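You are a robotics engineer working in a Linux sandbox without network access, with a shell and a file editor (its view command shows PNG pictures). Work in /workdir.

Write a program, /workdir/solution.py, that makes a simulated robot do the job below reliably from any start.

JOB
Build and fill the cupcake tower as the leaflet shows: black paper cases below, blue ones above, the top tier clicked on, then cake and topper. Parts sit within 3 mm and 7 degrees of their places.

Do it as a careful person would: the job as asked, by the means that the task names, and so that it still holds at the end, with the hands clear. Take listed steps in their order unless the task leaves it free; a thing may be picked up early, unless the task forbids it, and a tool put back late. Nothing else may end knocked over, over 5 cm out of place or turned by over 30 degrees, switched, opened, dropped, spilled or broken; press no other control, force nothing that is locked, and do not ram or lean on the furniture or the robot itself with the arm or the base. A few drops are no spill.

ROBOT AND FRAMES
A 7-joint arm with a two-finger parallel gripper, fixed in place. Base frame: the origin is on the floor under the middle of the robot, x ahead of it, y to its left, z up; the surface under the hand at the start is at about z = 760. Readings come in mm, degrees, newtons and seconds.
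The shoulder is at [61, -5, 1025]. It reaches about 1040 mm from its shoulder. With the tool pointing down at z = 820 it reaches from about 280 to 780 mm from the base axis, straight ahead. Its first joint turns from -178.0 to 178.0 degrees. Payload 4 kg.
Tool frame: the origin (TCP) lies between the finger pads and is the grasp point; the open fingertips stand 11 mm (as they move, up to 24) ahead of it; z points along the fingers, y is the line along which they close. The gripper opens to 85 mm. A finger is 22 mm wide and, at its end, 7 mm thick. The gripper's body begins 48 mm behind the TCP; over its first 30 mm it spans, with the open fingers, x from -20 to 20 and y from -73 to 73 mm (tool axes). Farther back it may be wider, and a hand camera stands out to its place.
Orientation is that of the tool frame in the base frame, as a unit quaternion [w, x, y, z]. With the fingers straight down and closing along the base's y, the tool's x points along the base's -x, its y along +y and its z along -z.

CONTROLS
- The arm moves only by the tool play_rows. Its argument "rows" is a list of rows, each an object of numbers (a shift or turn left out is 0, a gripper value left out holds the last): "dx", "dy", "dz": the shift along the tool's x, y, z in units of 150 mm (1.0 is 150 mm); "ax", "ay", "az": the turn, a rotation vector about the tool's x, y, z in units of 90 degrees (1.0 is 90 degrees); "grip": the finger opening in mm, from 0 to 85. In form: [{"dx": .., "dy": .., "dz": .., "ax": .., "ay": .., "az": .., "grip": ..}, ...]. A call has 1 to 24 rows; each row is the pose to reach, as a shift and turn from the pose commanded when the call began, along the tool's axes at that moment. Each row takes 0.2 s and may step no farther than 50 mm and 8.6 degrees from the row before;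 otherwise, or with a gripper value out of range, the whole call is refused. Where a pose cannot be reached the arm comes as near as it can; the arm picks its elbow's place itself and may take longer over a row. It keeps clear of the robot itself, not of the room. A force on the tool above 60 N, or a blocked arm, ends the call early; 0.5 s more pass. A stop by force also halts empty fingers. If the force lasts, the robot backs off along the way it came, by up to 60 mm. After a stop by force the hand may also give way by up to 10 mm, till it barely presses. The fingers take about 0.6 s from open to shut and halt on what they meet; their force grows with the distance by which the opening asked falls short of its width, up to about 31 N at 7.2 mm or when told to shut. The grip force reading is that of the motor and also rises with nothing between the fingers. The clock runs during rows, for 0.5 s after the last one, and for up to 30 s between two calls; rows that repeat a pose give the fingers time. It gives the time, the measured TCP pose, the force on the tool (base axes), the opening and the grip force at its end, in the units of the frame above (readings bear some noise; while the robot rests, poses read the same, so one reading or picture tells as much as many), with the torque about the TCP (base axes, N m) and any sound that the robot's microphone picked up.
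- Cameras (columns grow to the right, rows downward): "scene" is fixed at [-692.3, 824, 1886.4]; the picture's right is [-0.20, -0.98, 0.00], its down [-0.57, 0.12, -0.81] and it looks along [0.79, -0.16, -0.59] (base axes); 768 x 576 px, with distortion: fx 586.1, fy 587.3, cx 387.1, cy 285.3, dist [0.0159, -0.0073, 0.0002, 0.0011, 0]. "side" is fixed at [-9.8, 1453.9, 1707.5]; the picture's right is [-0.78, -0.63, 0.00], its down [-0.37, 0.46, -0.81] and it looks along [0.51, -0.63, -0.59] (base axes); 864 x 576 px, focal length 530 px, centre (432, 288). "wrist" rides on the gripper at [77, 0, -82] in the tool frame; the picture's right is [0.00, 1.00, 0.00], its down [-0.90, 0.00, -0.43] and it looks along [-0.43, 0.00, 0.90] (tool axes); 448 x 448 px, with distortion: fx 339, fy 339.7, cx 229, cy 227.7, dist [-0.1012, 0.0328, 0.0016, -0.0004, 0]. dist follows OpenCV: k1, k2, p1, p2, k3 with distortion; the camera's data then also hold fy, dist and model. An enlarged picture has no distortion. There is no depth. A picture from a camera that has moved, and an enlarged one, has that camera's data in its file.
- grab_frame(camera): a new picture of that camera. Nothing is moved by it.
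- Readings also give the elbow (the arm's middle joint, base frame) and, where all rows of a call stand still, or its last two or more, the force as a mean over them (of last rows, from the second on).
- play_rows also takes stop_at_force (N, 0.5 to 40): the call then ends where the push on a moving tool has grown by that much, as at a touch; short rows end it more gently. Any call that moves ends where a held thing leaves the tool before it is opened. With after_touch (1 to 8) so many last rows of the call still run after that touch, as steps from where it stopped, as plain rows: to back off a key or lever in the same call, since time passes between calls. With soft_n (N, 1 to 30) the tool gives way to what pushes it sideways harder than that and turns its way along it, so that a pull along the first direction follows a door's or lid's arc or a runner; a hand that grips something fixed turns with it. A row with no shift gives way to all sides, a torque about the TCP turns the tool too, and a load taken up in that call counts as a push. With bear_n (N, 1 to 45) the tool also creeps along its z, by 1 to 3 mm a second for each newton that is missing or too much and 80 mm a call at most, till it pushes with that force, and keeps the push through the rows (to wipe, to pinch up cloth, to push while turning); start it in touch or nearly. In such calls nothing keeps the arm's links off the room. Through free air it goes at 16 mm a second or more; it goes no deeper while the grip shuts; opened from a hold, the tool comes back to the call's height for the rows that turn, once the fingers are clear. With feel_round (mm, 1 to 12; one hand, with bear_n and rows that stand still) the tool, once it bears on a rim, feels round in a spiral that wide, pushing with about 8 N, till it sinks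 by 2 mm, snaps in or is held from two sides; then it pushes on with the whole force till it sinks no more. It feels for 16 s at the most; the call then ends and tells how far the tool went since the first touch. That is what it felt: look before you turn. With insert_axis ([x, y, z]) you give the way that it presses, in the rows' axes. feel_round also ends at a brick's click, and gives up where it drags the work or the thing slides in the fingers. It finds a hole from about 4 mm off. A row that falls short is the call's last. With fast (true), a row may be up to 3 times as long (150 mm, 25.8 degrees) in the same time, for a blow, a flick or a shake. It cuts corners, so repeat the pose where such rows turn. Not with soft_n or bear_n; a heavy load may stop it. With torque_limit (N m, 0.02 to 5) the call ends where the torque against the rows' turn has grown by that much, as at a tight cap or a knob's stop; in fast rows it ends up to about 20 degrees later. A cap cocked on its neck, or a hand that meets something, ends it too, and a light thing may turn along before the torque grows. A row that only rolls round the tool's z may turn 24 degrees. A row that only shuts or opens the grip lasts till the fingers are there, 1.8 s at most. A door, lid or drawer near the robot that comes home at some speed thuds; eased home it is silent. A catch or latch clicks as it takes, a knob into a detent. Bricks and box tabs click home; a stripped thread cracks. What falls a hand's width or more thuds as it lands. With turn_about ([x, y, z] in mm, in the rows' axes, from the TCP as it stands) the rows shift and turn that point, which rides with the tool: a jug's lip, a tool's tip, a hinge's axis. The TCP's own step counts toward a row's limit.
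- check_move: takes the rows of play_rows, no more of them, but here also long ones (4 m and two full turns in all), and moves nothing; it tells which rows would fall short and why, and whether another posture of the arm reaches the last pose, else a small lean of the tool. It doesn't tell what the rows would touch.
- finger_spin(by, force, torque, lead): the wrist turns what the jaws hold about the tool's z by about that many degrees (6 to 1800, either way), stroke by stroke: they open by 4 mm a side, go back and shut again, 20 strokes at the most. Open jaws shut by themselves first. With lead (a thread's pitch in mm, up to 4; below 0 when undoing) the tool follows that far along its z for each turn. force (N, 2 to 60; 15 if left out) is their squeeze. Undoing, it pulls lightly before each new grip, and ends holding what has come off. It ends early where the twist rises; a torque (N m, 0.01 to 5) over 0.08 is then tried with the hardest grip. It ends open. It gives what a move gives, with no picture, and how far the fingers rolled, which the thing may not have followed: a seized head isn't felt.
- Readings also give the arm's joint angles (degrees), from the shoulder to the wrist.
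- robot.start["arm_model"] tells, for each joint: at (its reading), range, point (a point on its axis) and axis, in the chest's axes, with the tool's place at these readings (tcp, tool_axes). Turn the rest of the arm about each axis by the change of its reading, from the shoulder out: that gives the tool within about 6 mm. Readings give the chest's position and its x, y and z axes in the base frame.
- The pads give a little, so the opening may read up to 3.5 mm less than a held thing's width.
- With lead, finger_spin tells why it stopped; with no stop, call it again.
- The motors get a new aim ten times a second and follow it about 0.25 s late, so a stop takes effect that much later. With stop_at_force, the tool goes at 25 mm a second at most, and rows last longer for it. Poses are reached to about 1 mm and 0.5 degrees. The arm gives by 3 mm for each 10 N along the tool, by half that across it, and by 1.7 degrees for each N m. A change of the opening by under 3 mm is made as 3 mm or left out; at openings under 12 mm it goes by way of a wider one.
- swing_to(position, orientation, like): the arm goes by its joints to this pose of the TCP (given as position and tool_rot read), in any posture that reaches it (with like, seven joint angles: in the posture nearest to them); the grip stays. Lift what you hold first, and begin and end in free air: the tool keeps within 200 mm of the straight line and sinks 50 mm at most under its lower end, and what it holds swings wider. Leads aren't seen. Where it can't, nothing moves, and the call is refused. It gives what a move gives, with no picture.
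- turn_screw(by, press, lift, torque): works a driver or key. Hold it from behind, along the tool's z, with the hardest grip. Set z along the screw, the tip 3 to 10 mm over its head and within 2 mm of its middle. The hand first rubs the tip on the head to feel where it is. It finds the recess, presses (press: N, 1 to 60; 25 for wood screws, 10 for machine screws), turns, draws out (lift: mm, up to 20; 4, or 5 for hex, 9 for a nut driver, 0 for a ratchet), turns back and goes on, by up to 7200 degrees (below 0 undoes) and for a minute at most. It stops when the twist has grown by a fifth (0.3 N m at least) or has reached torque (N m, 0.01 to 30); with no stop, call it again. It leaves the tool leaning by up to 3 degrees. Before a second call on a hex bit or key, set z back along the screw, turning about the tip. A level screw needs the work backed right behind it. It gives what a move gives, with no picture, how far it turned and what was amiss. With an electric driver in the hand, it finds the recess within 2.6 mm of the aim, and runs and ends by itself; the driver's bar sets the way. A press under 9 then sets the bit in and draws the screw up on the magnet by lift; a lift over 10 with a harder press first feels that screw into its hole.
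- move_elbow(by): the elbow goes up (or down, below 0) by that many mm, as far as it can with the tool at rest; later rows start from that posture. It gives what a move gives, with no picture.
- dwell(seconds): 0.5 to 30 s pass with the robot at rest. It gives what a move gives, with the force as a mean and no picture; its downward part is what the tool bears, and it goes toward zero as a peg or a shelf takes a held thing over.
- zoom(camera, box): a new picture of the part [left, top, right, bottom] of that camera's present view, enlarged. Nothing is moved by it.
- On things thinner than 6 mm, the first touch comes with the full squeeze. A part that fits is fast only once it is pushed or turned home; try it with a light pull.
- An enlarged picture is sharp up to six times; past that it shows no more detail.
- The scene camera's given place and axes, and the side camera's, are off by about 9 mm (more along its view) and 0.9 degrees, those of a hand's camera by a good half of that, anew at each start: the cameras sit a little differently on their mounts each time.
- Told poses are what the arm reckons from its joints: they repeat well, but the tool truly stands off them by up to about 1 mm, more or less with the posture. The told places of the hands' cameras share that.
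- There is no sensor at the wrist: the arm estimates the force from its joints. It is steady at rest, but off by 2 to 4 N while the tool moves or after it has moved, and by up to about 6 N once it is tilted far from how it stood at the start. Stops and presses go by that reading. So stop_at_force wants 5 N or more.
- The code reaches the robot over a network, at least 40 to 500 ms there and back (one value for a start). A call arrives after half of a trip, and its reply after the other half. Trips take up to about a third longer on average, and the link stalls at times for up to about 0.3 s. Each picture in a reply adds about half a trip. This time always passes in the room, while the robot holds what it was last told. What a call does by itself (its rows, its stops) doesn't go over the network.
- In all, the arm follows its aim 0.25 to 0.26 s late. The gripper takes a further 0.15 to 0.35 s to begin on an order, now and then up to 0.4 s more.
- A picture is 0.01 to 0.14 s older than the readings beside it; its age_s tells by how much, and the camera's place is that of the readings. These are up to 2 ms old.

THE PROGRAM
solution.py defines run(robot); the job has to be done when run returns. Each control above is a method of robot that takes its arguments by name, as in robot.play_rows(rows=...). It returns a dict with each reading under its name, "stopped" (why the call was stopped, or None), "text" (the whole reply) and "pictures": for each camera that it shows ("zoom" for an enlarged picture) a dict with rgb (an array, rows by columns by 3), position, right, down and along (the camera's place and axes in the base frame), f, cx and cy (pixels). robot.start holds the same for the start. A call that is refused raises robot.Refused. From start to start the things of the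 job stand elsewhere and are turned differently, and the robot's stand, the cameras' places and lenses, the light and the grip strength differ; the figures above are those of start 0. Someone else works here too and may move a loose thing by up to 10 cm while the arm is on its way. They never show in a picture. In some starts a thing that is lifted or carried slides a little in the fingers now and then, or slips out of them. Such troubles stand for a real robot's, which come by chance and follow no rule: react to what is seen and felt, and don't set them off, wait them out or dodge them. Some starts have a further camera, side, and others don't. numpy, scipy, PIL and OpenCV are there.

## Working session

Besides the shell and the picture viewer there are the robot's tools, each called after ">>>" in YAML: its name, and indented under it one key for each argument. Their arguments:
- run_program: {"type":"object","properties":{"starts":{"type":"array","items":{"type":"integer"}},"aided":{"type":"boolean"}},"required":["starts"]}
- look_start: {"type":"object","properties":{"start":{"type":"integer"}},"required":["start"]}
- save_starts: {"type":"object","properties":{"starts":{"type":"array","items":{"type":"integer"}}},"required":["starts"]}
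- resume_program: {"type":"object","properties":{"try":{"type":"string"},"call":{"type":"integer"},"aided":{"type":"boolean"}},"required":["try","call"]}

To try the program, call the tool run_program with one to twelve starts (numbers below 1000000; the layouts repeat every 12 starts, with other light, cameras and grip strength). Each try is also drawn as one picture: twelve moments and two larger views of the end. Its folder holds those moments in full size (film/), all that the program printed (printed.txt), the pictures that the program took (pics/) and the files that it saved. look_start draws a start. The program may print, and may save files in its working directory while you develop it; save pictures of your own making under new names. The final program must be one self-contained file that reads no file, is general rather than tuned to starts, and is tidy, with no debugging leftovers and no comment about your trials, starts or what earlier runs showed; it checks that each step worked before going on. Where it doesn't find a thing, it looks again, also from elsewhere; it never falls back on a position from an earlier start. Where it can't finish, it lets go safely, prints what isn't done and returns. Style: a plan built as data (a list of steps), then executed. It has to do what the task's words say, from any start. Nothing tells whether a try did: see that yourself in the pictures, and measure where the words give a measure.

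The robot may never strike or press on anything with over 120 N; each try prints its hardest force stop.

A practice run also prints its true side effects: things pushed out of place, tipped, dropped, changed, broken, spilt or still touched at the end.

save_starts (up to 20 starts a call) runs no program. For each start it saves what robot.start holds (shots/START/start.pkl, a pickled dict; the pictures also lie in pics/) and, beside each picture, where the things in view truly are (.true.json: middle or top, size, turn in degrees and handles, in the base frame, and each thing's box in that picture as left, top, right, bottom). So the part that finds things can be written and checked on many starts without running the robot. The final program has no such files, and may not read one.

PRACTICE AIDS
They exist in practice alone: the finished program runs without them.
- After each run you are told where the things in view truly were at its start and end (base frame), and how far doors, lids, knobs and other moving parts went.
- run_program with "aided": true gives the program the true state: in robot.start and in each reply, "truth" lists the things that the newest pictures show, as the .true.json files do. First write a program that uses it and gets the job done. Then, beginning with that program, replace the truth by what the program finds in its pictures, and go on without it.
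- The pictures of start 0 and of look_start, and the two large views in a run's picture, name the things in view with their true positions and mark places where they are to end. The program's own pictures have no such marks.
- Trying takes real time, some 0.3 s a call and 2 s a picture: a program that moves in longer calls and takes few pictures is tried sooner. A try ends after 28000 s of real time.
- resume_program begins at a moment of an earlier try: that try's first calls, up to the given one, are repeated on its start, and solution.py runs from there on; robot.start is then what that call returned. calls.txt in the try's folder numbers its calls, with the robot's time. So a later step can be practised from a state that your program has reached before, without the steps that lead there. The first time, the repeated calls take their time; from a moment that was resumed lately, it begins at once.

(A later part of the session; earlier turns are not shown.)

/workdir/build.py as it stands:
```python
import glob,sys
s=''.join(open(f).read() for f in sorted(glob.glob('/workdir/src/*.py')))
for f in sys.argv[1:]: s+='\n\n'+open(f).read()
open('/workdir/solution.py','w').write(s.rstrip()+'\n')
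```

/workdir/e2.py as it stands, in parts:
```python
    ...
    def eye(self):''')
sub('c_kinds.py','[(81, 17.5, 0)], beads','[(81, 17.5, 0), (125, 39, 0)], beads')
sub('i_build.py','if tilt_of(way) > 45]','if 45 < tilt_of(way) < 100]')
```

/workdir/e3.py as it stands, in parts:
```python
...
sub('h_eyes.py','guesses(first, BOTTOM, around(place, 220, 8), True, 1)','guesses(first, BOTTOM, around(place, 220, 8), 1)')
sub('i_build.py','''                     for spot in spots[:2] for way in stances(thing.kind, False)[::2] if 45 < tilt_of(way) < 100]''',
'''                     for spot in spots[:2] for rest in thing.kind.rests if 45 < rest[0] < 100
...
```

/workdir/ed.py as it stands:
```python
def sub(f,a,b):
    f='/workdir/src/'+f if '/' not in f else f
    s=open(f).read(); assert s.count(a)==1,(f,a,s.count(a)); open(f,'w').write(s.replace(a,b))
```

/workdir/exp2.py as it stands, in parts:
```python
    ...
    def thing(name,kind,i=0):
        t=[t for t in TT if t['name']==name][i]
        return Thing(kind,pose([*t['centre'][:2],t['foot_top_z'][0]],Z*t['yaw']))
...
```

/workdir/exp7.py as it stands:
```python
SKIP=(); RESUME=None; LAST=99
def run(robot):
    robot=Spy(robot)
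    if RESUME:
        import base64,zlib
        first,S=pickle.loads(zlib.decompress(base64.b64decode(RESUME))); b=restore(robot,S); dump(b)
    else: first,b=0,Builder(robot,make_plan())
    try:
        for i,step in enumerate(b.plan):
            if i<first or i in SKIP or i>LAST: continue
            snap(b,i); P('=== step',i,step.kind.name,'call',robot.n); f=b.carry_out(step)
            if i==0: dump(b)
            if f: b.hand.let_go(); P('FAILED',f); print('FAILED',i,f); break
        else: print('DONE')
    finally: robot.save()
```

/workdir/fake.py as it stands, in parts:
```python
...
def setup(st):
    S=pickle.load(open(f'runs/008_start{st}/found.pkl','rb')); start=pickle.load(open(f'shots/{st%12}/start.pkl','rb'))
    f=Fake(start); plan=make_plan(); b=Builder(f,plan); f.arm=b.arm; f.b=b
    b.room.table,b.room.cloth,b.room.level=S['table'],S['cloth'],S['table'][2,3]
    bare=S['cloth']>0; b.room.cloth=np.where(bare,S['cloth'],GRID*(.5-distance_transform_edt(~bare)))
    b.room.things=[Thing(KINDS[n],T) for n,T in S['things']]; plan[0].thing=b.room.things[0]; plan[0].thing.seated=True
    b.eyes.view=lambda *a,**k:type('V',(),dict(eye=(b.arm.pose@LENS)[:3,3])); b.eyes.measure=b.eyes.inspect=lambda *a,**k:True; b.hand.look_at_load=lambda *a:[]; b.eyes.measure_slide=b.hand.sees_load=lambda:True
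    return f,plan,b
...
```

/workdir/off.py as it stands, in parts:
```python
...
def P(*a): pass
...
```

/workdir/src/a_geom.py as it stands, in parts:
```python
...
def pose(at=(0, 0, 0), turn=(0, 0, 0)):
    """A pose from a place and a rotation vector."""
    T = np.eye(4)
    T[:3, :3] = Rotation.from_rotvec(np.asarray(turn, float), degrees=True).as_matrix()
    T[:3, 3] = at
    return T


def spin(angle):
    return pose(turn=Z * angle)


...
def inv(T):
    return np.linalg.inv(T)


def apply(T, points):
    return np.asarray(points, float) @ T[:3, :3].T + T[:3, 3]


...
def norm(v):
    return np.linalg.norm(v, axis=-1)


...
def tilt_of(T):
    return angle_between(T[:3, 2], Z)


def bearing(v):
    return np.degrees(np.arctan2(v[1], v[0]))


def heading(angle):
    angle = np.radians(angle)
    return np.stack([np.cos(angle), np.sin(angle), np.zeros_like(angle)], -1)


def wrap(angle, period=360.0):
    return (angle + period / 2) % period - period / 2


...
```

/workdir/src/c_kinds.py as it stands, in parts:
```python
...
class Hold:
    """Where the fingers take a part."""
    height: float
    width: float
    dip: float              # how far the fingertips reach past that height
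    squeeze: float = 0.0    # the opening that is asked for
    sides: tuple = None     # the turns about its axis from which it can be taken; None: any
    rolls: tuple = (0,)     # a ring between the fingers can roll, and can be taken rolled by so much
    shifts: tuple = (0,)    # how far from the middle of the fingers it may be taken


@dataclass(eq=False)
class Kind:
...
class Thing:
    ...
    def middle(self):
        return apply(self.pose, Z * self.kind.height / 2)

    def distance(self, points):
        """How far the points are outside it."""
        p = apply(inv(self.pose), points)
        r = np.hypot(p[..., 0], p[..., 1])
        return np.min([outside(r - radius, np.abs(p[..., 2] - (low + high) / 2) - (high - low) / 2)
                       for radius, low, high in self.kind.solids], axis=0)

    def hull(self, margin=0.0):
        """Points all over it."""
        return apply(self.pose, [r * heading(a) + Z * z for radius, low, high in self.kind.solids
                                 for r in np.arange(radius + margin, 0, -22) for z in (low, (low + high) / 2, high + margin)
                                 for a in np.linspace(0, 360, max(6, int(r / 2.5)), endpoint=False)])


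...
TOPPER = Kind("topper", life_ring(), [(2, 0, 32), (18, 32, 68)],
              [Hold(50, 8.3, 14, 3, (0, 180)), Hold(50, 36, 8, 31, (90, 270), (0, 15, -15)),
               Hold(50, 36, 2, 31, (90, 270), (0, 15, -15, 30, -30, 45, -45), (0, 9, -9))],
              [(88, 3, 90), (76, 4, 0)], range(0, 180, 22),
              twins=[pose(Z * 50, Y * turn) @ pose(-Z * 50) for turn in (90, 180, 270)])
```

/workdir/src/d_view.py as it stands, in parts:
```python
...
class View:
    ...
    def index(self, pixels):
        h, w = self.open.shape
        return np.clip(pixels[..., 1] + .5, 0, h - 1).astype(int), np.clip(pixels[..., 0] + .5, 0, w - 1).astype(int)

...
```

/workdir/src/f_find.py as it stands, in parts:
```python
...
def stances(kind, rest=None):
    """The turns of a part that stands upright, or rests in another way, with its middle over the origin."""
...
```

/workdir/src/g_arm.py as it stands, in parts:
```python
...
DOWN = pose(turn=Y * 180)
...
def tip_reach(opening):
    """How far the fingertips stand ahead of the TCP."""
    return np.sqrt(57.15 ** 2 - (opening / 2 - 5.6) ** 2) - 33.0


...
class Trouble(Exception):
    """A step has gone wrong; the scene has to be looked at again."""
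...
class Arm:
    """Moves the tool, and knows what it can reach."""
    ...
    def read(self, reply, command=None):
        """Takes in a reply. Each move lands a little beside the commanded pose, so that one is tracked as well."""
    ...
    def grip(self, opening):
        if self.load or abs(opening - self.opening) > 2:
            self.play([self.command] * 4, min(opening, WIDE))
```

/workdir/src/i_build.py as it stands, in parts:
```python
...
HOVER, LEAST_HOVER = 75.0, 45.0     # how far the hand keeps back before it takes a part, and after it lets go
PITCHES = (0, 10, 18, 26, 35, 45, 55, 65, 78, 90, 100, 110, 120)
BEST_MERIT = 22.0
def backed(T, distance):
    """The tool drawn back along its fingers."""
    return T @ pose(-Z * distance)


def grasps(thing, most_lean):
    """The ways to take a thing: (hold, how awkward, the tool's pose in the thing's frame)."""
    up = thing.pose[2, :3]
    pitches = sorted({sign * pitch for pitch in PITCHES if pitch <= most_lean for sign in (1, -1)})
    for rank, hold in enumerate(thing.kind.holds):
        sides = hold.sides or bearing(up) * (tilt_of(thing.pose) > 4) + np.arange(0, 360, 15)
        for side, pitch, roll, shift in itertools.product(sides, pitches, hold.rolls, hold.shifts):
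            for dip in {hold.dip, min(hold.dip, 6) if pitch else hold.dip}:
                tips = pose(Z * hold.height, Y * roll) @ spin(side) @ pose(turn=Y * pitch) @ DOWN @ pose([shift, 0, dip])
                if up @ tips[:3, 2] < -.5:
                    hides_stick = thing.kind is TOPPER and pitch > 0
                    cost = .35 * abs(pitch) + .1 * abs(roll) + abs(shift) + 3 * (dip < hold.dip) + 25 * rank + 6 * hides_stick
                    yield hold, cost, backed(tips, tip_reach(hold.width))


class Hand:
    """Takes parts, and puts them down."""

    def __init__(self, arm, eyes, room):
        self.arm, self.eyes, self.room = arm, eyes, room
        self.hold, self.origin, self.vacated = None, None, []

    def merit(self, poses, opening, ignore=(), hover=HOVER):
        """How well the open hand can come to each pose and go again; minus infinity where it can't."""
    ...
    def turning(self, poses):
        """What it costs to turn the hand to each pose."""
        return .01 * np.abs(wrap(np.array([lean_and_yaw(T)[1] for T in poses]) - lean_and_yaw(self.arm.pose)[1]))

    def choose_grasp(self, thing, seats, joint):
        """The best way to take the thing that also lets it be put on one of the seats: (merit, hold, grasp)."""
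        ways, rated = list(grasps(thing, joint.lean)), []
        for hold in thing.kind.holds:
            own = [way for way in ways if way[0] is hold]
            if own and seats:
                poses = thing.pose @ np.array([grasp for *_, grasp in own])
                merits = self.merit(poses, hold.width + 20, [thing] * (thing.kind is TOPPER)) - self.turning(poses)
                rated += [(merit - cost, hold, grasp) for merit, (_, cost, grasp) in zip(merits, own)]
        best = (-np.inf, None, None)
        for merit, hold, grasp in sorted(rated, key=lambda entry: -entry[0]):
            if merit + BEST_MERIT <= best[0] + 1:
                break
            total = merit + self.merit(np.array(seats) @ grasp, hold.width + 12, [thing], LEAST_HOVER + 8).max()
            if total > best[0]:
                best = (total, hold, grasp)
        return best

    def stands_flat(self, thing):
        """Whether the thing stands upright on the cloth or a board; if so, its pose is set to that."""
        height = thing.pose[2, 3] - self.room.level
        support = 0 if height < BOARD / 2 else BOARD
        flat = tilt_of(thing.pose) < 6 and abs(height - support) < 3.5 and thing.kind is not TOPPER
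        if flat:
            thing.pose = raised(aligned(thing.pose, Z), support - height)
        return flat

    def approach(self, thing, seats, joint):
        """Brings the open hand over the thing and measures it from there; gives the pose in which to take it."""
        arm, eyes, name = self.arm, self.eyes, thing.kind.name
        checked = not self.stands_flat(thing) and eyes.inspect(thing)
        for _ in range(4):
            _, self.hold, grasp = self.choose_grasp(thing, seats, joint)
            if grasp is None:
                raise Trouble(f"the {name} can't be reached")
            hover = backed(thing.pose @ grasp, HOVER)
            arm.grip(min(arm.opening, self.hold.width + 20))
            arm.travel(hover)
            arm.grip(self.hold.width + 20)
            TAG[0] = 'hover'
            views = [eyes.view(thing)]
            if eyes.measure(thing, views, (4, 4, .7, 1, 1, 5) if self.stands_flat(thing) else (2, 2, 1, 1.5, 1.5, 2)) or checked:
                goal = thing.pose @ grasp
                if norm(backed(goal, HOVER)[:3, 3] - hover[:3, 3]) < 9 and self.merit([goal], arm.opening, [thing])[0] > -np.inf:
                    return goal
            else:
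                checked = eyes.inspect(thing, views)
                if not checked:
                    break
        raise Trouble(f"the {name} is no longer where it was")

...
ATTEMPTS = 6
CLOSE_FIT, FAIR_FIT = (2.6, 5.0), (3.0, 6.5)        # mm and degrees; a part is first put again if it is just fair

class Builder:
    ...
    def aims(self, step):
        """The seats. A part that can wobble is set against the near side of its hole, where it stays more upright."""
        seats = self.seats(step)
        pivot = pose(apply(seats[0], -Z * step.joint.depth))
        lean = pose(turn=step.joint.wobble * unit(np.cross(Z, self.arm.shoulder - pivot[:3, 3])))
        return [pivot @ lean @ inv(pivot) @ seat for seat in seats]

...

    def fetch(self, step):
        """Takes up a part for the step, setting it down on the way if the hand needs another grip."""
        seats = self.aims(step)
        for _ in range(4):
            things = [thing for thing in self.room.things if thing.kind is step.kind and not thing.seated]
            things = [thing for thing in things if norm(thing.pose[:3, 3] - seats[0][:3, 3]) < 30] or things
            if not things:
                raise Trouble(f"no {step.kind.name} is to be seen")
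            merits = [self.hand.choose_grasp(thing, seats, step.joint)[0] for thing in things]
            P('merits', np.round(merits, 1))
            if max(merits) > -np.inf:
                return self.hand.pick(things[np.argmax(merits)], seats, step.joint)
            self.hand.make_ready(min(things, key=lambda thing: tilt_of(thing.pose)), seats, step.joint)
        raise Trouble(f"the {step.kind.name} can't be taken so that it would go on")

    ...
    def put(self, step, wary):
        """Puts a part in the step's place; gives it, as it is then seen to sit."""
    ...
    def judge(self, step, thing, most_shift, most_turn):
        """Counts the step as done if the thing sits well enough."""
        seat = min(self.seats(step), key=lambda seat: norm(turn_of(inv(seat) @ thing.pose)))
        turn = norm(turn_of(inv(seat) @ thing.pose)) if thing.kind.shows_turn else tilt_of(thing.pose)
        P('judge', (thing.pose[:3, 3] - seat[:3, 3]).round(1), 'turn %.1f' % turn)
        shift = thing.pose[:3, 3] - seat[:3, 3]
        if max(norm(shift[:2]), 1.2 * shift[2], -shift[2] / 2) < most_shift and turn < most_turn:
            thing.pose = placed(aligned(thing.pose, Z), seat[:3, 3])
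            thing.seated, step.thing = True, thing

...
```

```bash
cd /workdir; export OMP_NUM_THREADS=1 OPENBLAS_NUM_THREADS=1; cat > o65.py <<'E'
import glob,re,sys,numpy as np,collections
H={'black case':27,'blue case':27,'cake':22,'topper':34,'pillar':37,'middle':18,'top tier':20}
R=collections.defaultdict(list)
for f in sorted(sum((glob.glob(f'runs/{r}*/log.txt') for r in sys.argv[1:]),[])):
    ls=[l for l in open(f) if not l.startswith('  #')]
    for a,b,c in zip(ls,ls[1:],ls[2:]):
        if c.startswith('judge') and b.startswith('measure') and not a.startswith('measure'):
            k=[k for k in H if k in b][0]; v=[np.array(x.split(),float) for x in re.findall(r'\[([^\]]*)\]',b)]; j=np.array(re.findall(r'\[([^\]]*)\]',c)[0].split(),float)
            m=j+np.cross(np.radians(v[2]),[0,0,H[k]]); R[k].append((np.hypot(*j[:2]),np.hypot(*m[:2]),float(c.split()[-1])))
for k,v in R.items():
    v=np.array(v); print(k,len(v),'origin',np.percentile(v[:,0],[50,90,98,100]).round(1),'middle',np.percentile(v[:,1],[50,90,98,100]).round(1),'turn',np.percentile(v[:,2],[50,90,98]).round(1))
E
python3 o65.py 032 034 035 036; python3 o45.py 034 036 | tail -12
```

```text
pillar 69 origin [0.4 0.9 1.  1.4] middle [0.4 0.7 1.1 1.5] turn [0.3 0.7 1.1]
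black case 173 origin [1.1 1.8 2.3 3. ] middle [0.6 1.2 1.5 1.9] turn [1.6 2.7 3.6]
middle 34 origin [0.6 1.  1.2 1.3] middle [0.6 0.9 1.2 1.2] turn [0.2 0.4 0.4]
blue case 114 origin [1.2 2.  2.4 3.8] middle [0.8 1.5 1.8 2.6] turn [1.5 2.7 5.4]
top tier 33 origin [0.7 1.1 1.3 1.4] middle [0.7 1.1 1.3 1.4] turn [0.3 0.5 1. ]
cake 33 origin [0.5 0.9 1.1 1.3] middle [0.5 0.9 1.1 1.3] turn [0.2 0.4 0.6]
topper 58 origin [0.8 1.3 1.9 2.1] middle [1.5 2.5 3.4 3.7] turn [ 3.8  5.8 39.5]Traceback (most recent call last):
  File "/workdir/o45.py", line 13, in <module>
    for l in L[hand[15]:]:
               ~~~~^^^^
KeyError: 15
```

```bash
cd /workdir; export OMP_NUM_THREADS=1 OPENBLAS_NUM_THREADS=1; cat > e4.py <<'E'
from ed import sub
s=open('src/i_build.py').read()
a=s.index('def grasps('); b=s.index('class Hand:')
s=s[:a]+'''def grasps(thing, hold, most_lean):
    """The ways to take a thing by a hold: (how awkward, the tool's pose in the thing's frame)."""
    up = thing.pose[2, :3]
    pitches = sorted({sign * pitch for pitch in PITCHES if pitch <= most_lean for sign in (1, -1)})
    sides = hold.sides or bearing(up) * (tilt_of(thing.pose) > 4) + np.arange(0, 360, 15)
    for side, pitch, roll, shift in itertools.product(sides, pitches, hold.rolls, hold.shifts):
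        for dip in {hold.dip, min(hold.dip, 6) if pitch else hold.dip}:
            tips = pose(Z * hold.height, Y * roll) @ spin(side) @ pose(turn=Y * pitch) @ DOWN @ pose([shift, 0, dip])
            if up @ tips[:3, 2] < -.5:
                hides_stick = thing.kind is TOPPER and pitch > 0
                cost = .35 * abs(pitch) + .1 * abs(roll) + abs(shift) + 3 * (dip < hold.dip) + 6 * hides_stick
                yield cost, backed(tips, tip_reach(hold.width))


'''+s[b:]
a=s.index('        ways, rated = list(grasps'); b=s.index('    def stands_flat')
s=s[:a]+'''        holds = [replace(hold, gape=hold.width + spare) for spare in (20, 9) for hold in thing.kind.holds]
        best = (-np.inf, None, None)
        for hold, handicap in zip(holds, itertools.count(0, 25)):
            ways = list(grasps(thing, hold, joint.lean)) if seats and best[0] < 2 * BEST_MERIT - handicap else []
            if not ways:
                continue
            poses = thing.pose @ np.array([grasp for _, grasp in ways])
            merits = self.merit(poses, hold.gape, [thing] * (thing.kind is TOPPER)) - self.turning(poses)
            merits -= [cost + handicap for cost, _ in ways]
            for i in np.argsort(-merits):
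                if merits[i] + BEST_MERIT <= best[0] + 1:
                    break
                total = merits[i] + self.merit(np.array(seats) @ ways[i][1], hold.width + 12, [thing], LEAST_HOVER + 8).max()
                if total > best[0]:
                    best = (total, hold, ways[i][1])
        return best

'''+s[b:]
open('src/i_build.py','w').write(s)
sub('i_build.py','arm.grip(min(arm.opening, self.hold.width + 20))','arm.grip(min(arm.opening, self.hold.gape))')
sub('i_build.py','arm.grip(self.hold.width + 20)','arm.grip(self.hold.gape)')
sub('c_kinds.py','''may be taken

''','''may be taken
    gape: float = None      # the opening with which the fingers come to it

''')
sub('i_build.py','''    def fetch(self, step):
        """Takes up a part for the step, setting it down on the way if the hand needs another grip."""
        seats = self.aims(step)
        for _ in range(4):
            things = [thing for thing in self.room.things if thing.kind is step.kind and not thing.seated]
            things = [thing for thing in things if norm(thing.pose[:3, 3] - seats[0][:3, 3]) < 30] or things
            if not things:
                raise Trouble(f"no {step.kind.name} is to be seen")
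''','''    def candidates(self, step):
        """The loose parts for a step. One at its seat comes first; then one by the tower, which others would hem in."""
        seat, tower = self.seats(step)[0][:3, 3], self.plan[0].thing.middle
        things = [thing for thing in self.room.things if thing.kind is step.kind and not thing.seated]
        return ([thing for thing in things if norm(thing.pose[:3, 3] - seat) < 30] or
                [thing for thing in things if norm((thing.middle - tower)[:2]) < 150] or things)

    def fetch(self, step):
        """Takes up a part for the step, setting it down on the way if the hand needs another grip."""
        seats = self.aims(step)
        for _ in range(4):
            things = self.candidates(step)
            if not things:
                raise Trouble(f"no {step.kind.name} is to be seen")
''')
sub('i_build.py','''        P('judge', (thing.pose[:3, 3] - seat[:3, 3]).round(1), 'turn %.1f' % turn)
        shift = thing.pose[:3, 3] - seat[:3, 3]
''','''        shift = thing.middle - Thing(thing.kind, seat).middle
        P('judge', shift.round(1), 'turn %.1f' % turn)
''')
sub('i_build.py','(2.6, 5.0), (3.0, 6.5)','(2.3, 5.0), (3.0, 6.5)')
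E
python3 e4.py; cat > o66.py <<'E'
# random fallen cupcakes near / on the tower: can the planner get them into their wells?
from fake import *
rng=np.random.default_rng(int(sys.argv[1])); res=Counter()
for n in range(int(sys.argv[2])):
    st=int(rng.choice([24,25,29,30,31])); f,plan,b=setup(st); k=int(rng.choice([2,3,4,5,6,7,10,11,12,13])); room=b.room
    for step in plan[1:k]:
        room.things.remove([t for t in room.things if t.kind is step.kind and not t.seated][0]); step.thing=Thing(step.kind,b.seats(step)[0],True); room.things.append(step.thing)
    step=plan[k]; room.things.remove([t for t in room.things if t.kind is step.kind and not t.seated][0])
    B=plan[0].thing.pose; where=rng.choice(['tier','cloth']) ; rest=step.kind.rests[int(rng.random()<.15)]
    for _ in range(999):
        r,z=(rng.uniform(35,90),28) if where=='tier' and k<8 else (rng.uniform(35,65),108) if where=='tier' else (rng.uniform(125,150),0)
        t=Thing(step.kind,pose(B[:3,3]+r*heading(rng.uniform(0,360))+Z*z)@stances(step.kind,rest)[rng.integers(18)])
        if min(o.distance(t.hull()+Z*4).min() for o in room.things)>-3 and apply(inv(room.table),t.middle)[1]<-20: break
    room.things.append(t); b.arm.read(dict(f.state)); t0=time.time()
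    try: b.put(step,True); o='ok'
    except Trouble as e: o=str(e)[-22:]
    res[where,o=='ok']+=1
    if o!='ok': print(st,k,where,rest[0],'r%d'%r,'pos %d'%wrap(bearing(t.middle-B[:3,3])-bearing(B[:3,3])),'axis %d'%wrap(bearing(t.pose[:3,2])-bearing(t.middle-B[:3,3])),o,'%.0fs'%(time.time()-t0),flush=True)
print(res)
E
(timeout 560 python3 o66.py 1 30 > o66.out 2>&1 &); timeout 560 python3 fake.py 24 25 26 27 28 29 30 31 32 33 34 35; cat o66.out
```

```text
24 218 1378 10s 0 0 0 0 10 10 17 0 0 0 0 10 18 0 0 0
25 219 1372 16s 0 0 0 0 0 10 9 0 0 0 0 18 26 10 9 0
26 248 1590 19s 0 0 0 0 0 0 0 0 0 0 0 10 [park t79>81]90 <d177 z27 y-230> [park t81>0]26 <d33 z9 y-250> 0 9 0 0
27 237 1474 20s 0 0 0 0 10 17 [park t78>81]89 <d162 z26 y-235> [t81]26 0 0 0 0 9 10 0 [t13]18 0
28 231 1451 9s 0 0 0 0 0 0 10 0 0 0 9 10 [park t80>0]34 <d39 z0 y-285> 0 9 0 0
29 224 1488 11s 0 0 0 0 0 10 10 0 0 0 0 0 9 [t20]17 0 0
30 219 1403 21s 0 0 0 0 0 9 26 0 0 0 0 26 18 0 0 0
31 225 1478 20s 0 0 0 0 0 0 0 0 0 0 0 0 0 [t26]18 0 0
32 237 1470 19s 0 0 0 0 0 10 18 0 [park t89>0]77 <d77 z0 y-210> 9 0 0 10 17 10 0 0
33 220 1426 21s 0 0 0 0 0 0 10 0 0 0 0 10 [t78]25 10 0 0
34 232 1448 23s 0 0 0 0 0 0 10 0 0 0 0 10 [park t80>0]65 <d129 z9 y-270> 0 10 0 0
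35 238 1512 21s [park t89>0]45 <d58 z0 y-295> 0 0 0 0 0 0 18 0 0 0 0 0 10 10 0 0
24 10 tier 81 r46 pos 65 axis -74  case can't be reached 6s
31 5 cloth 81 r133 pos -165 axis 104  case can't be reached 5s
31 5 cloth 125 r127 pos 128 axis -89  case can't be reached 5s
24 13 cloth 81 r131 pos 55 axis 116  case can't be reached 4s
24 12 cloth 81 r140 pos -35 axis -12  case can't be reached 6s
29 11 cloth 81 r134 pos -42 axis 112  case can't be reached 7s
30 2 cloth 81 r127 pos -13 axis -80  case can't be reached 9s
30 6 tier 81 r36 pos -39 axis 64  case can't be reached 10s
Counter({(np.str_('tier'), True): 12, (np.str_('cloth'), True): 10, (np.str_('cloth'), False): 6, (np.str_('tier'), False): 2})
```

```bash
cd /workdir
python3 build.py dev.py exp7.py
```

```text
(no output)
```

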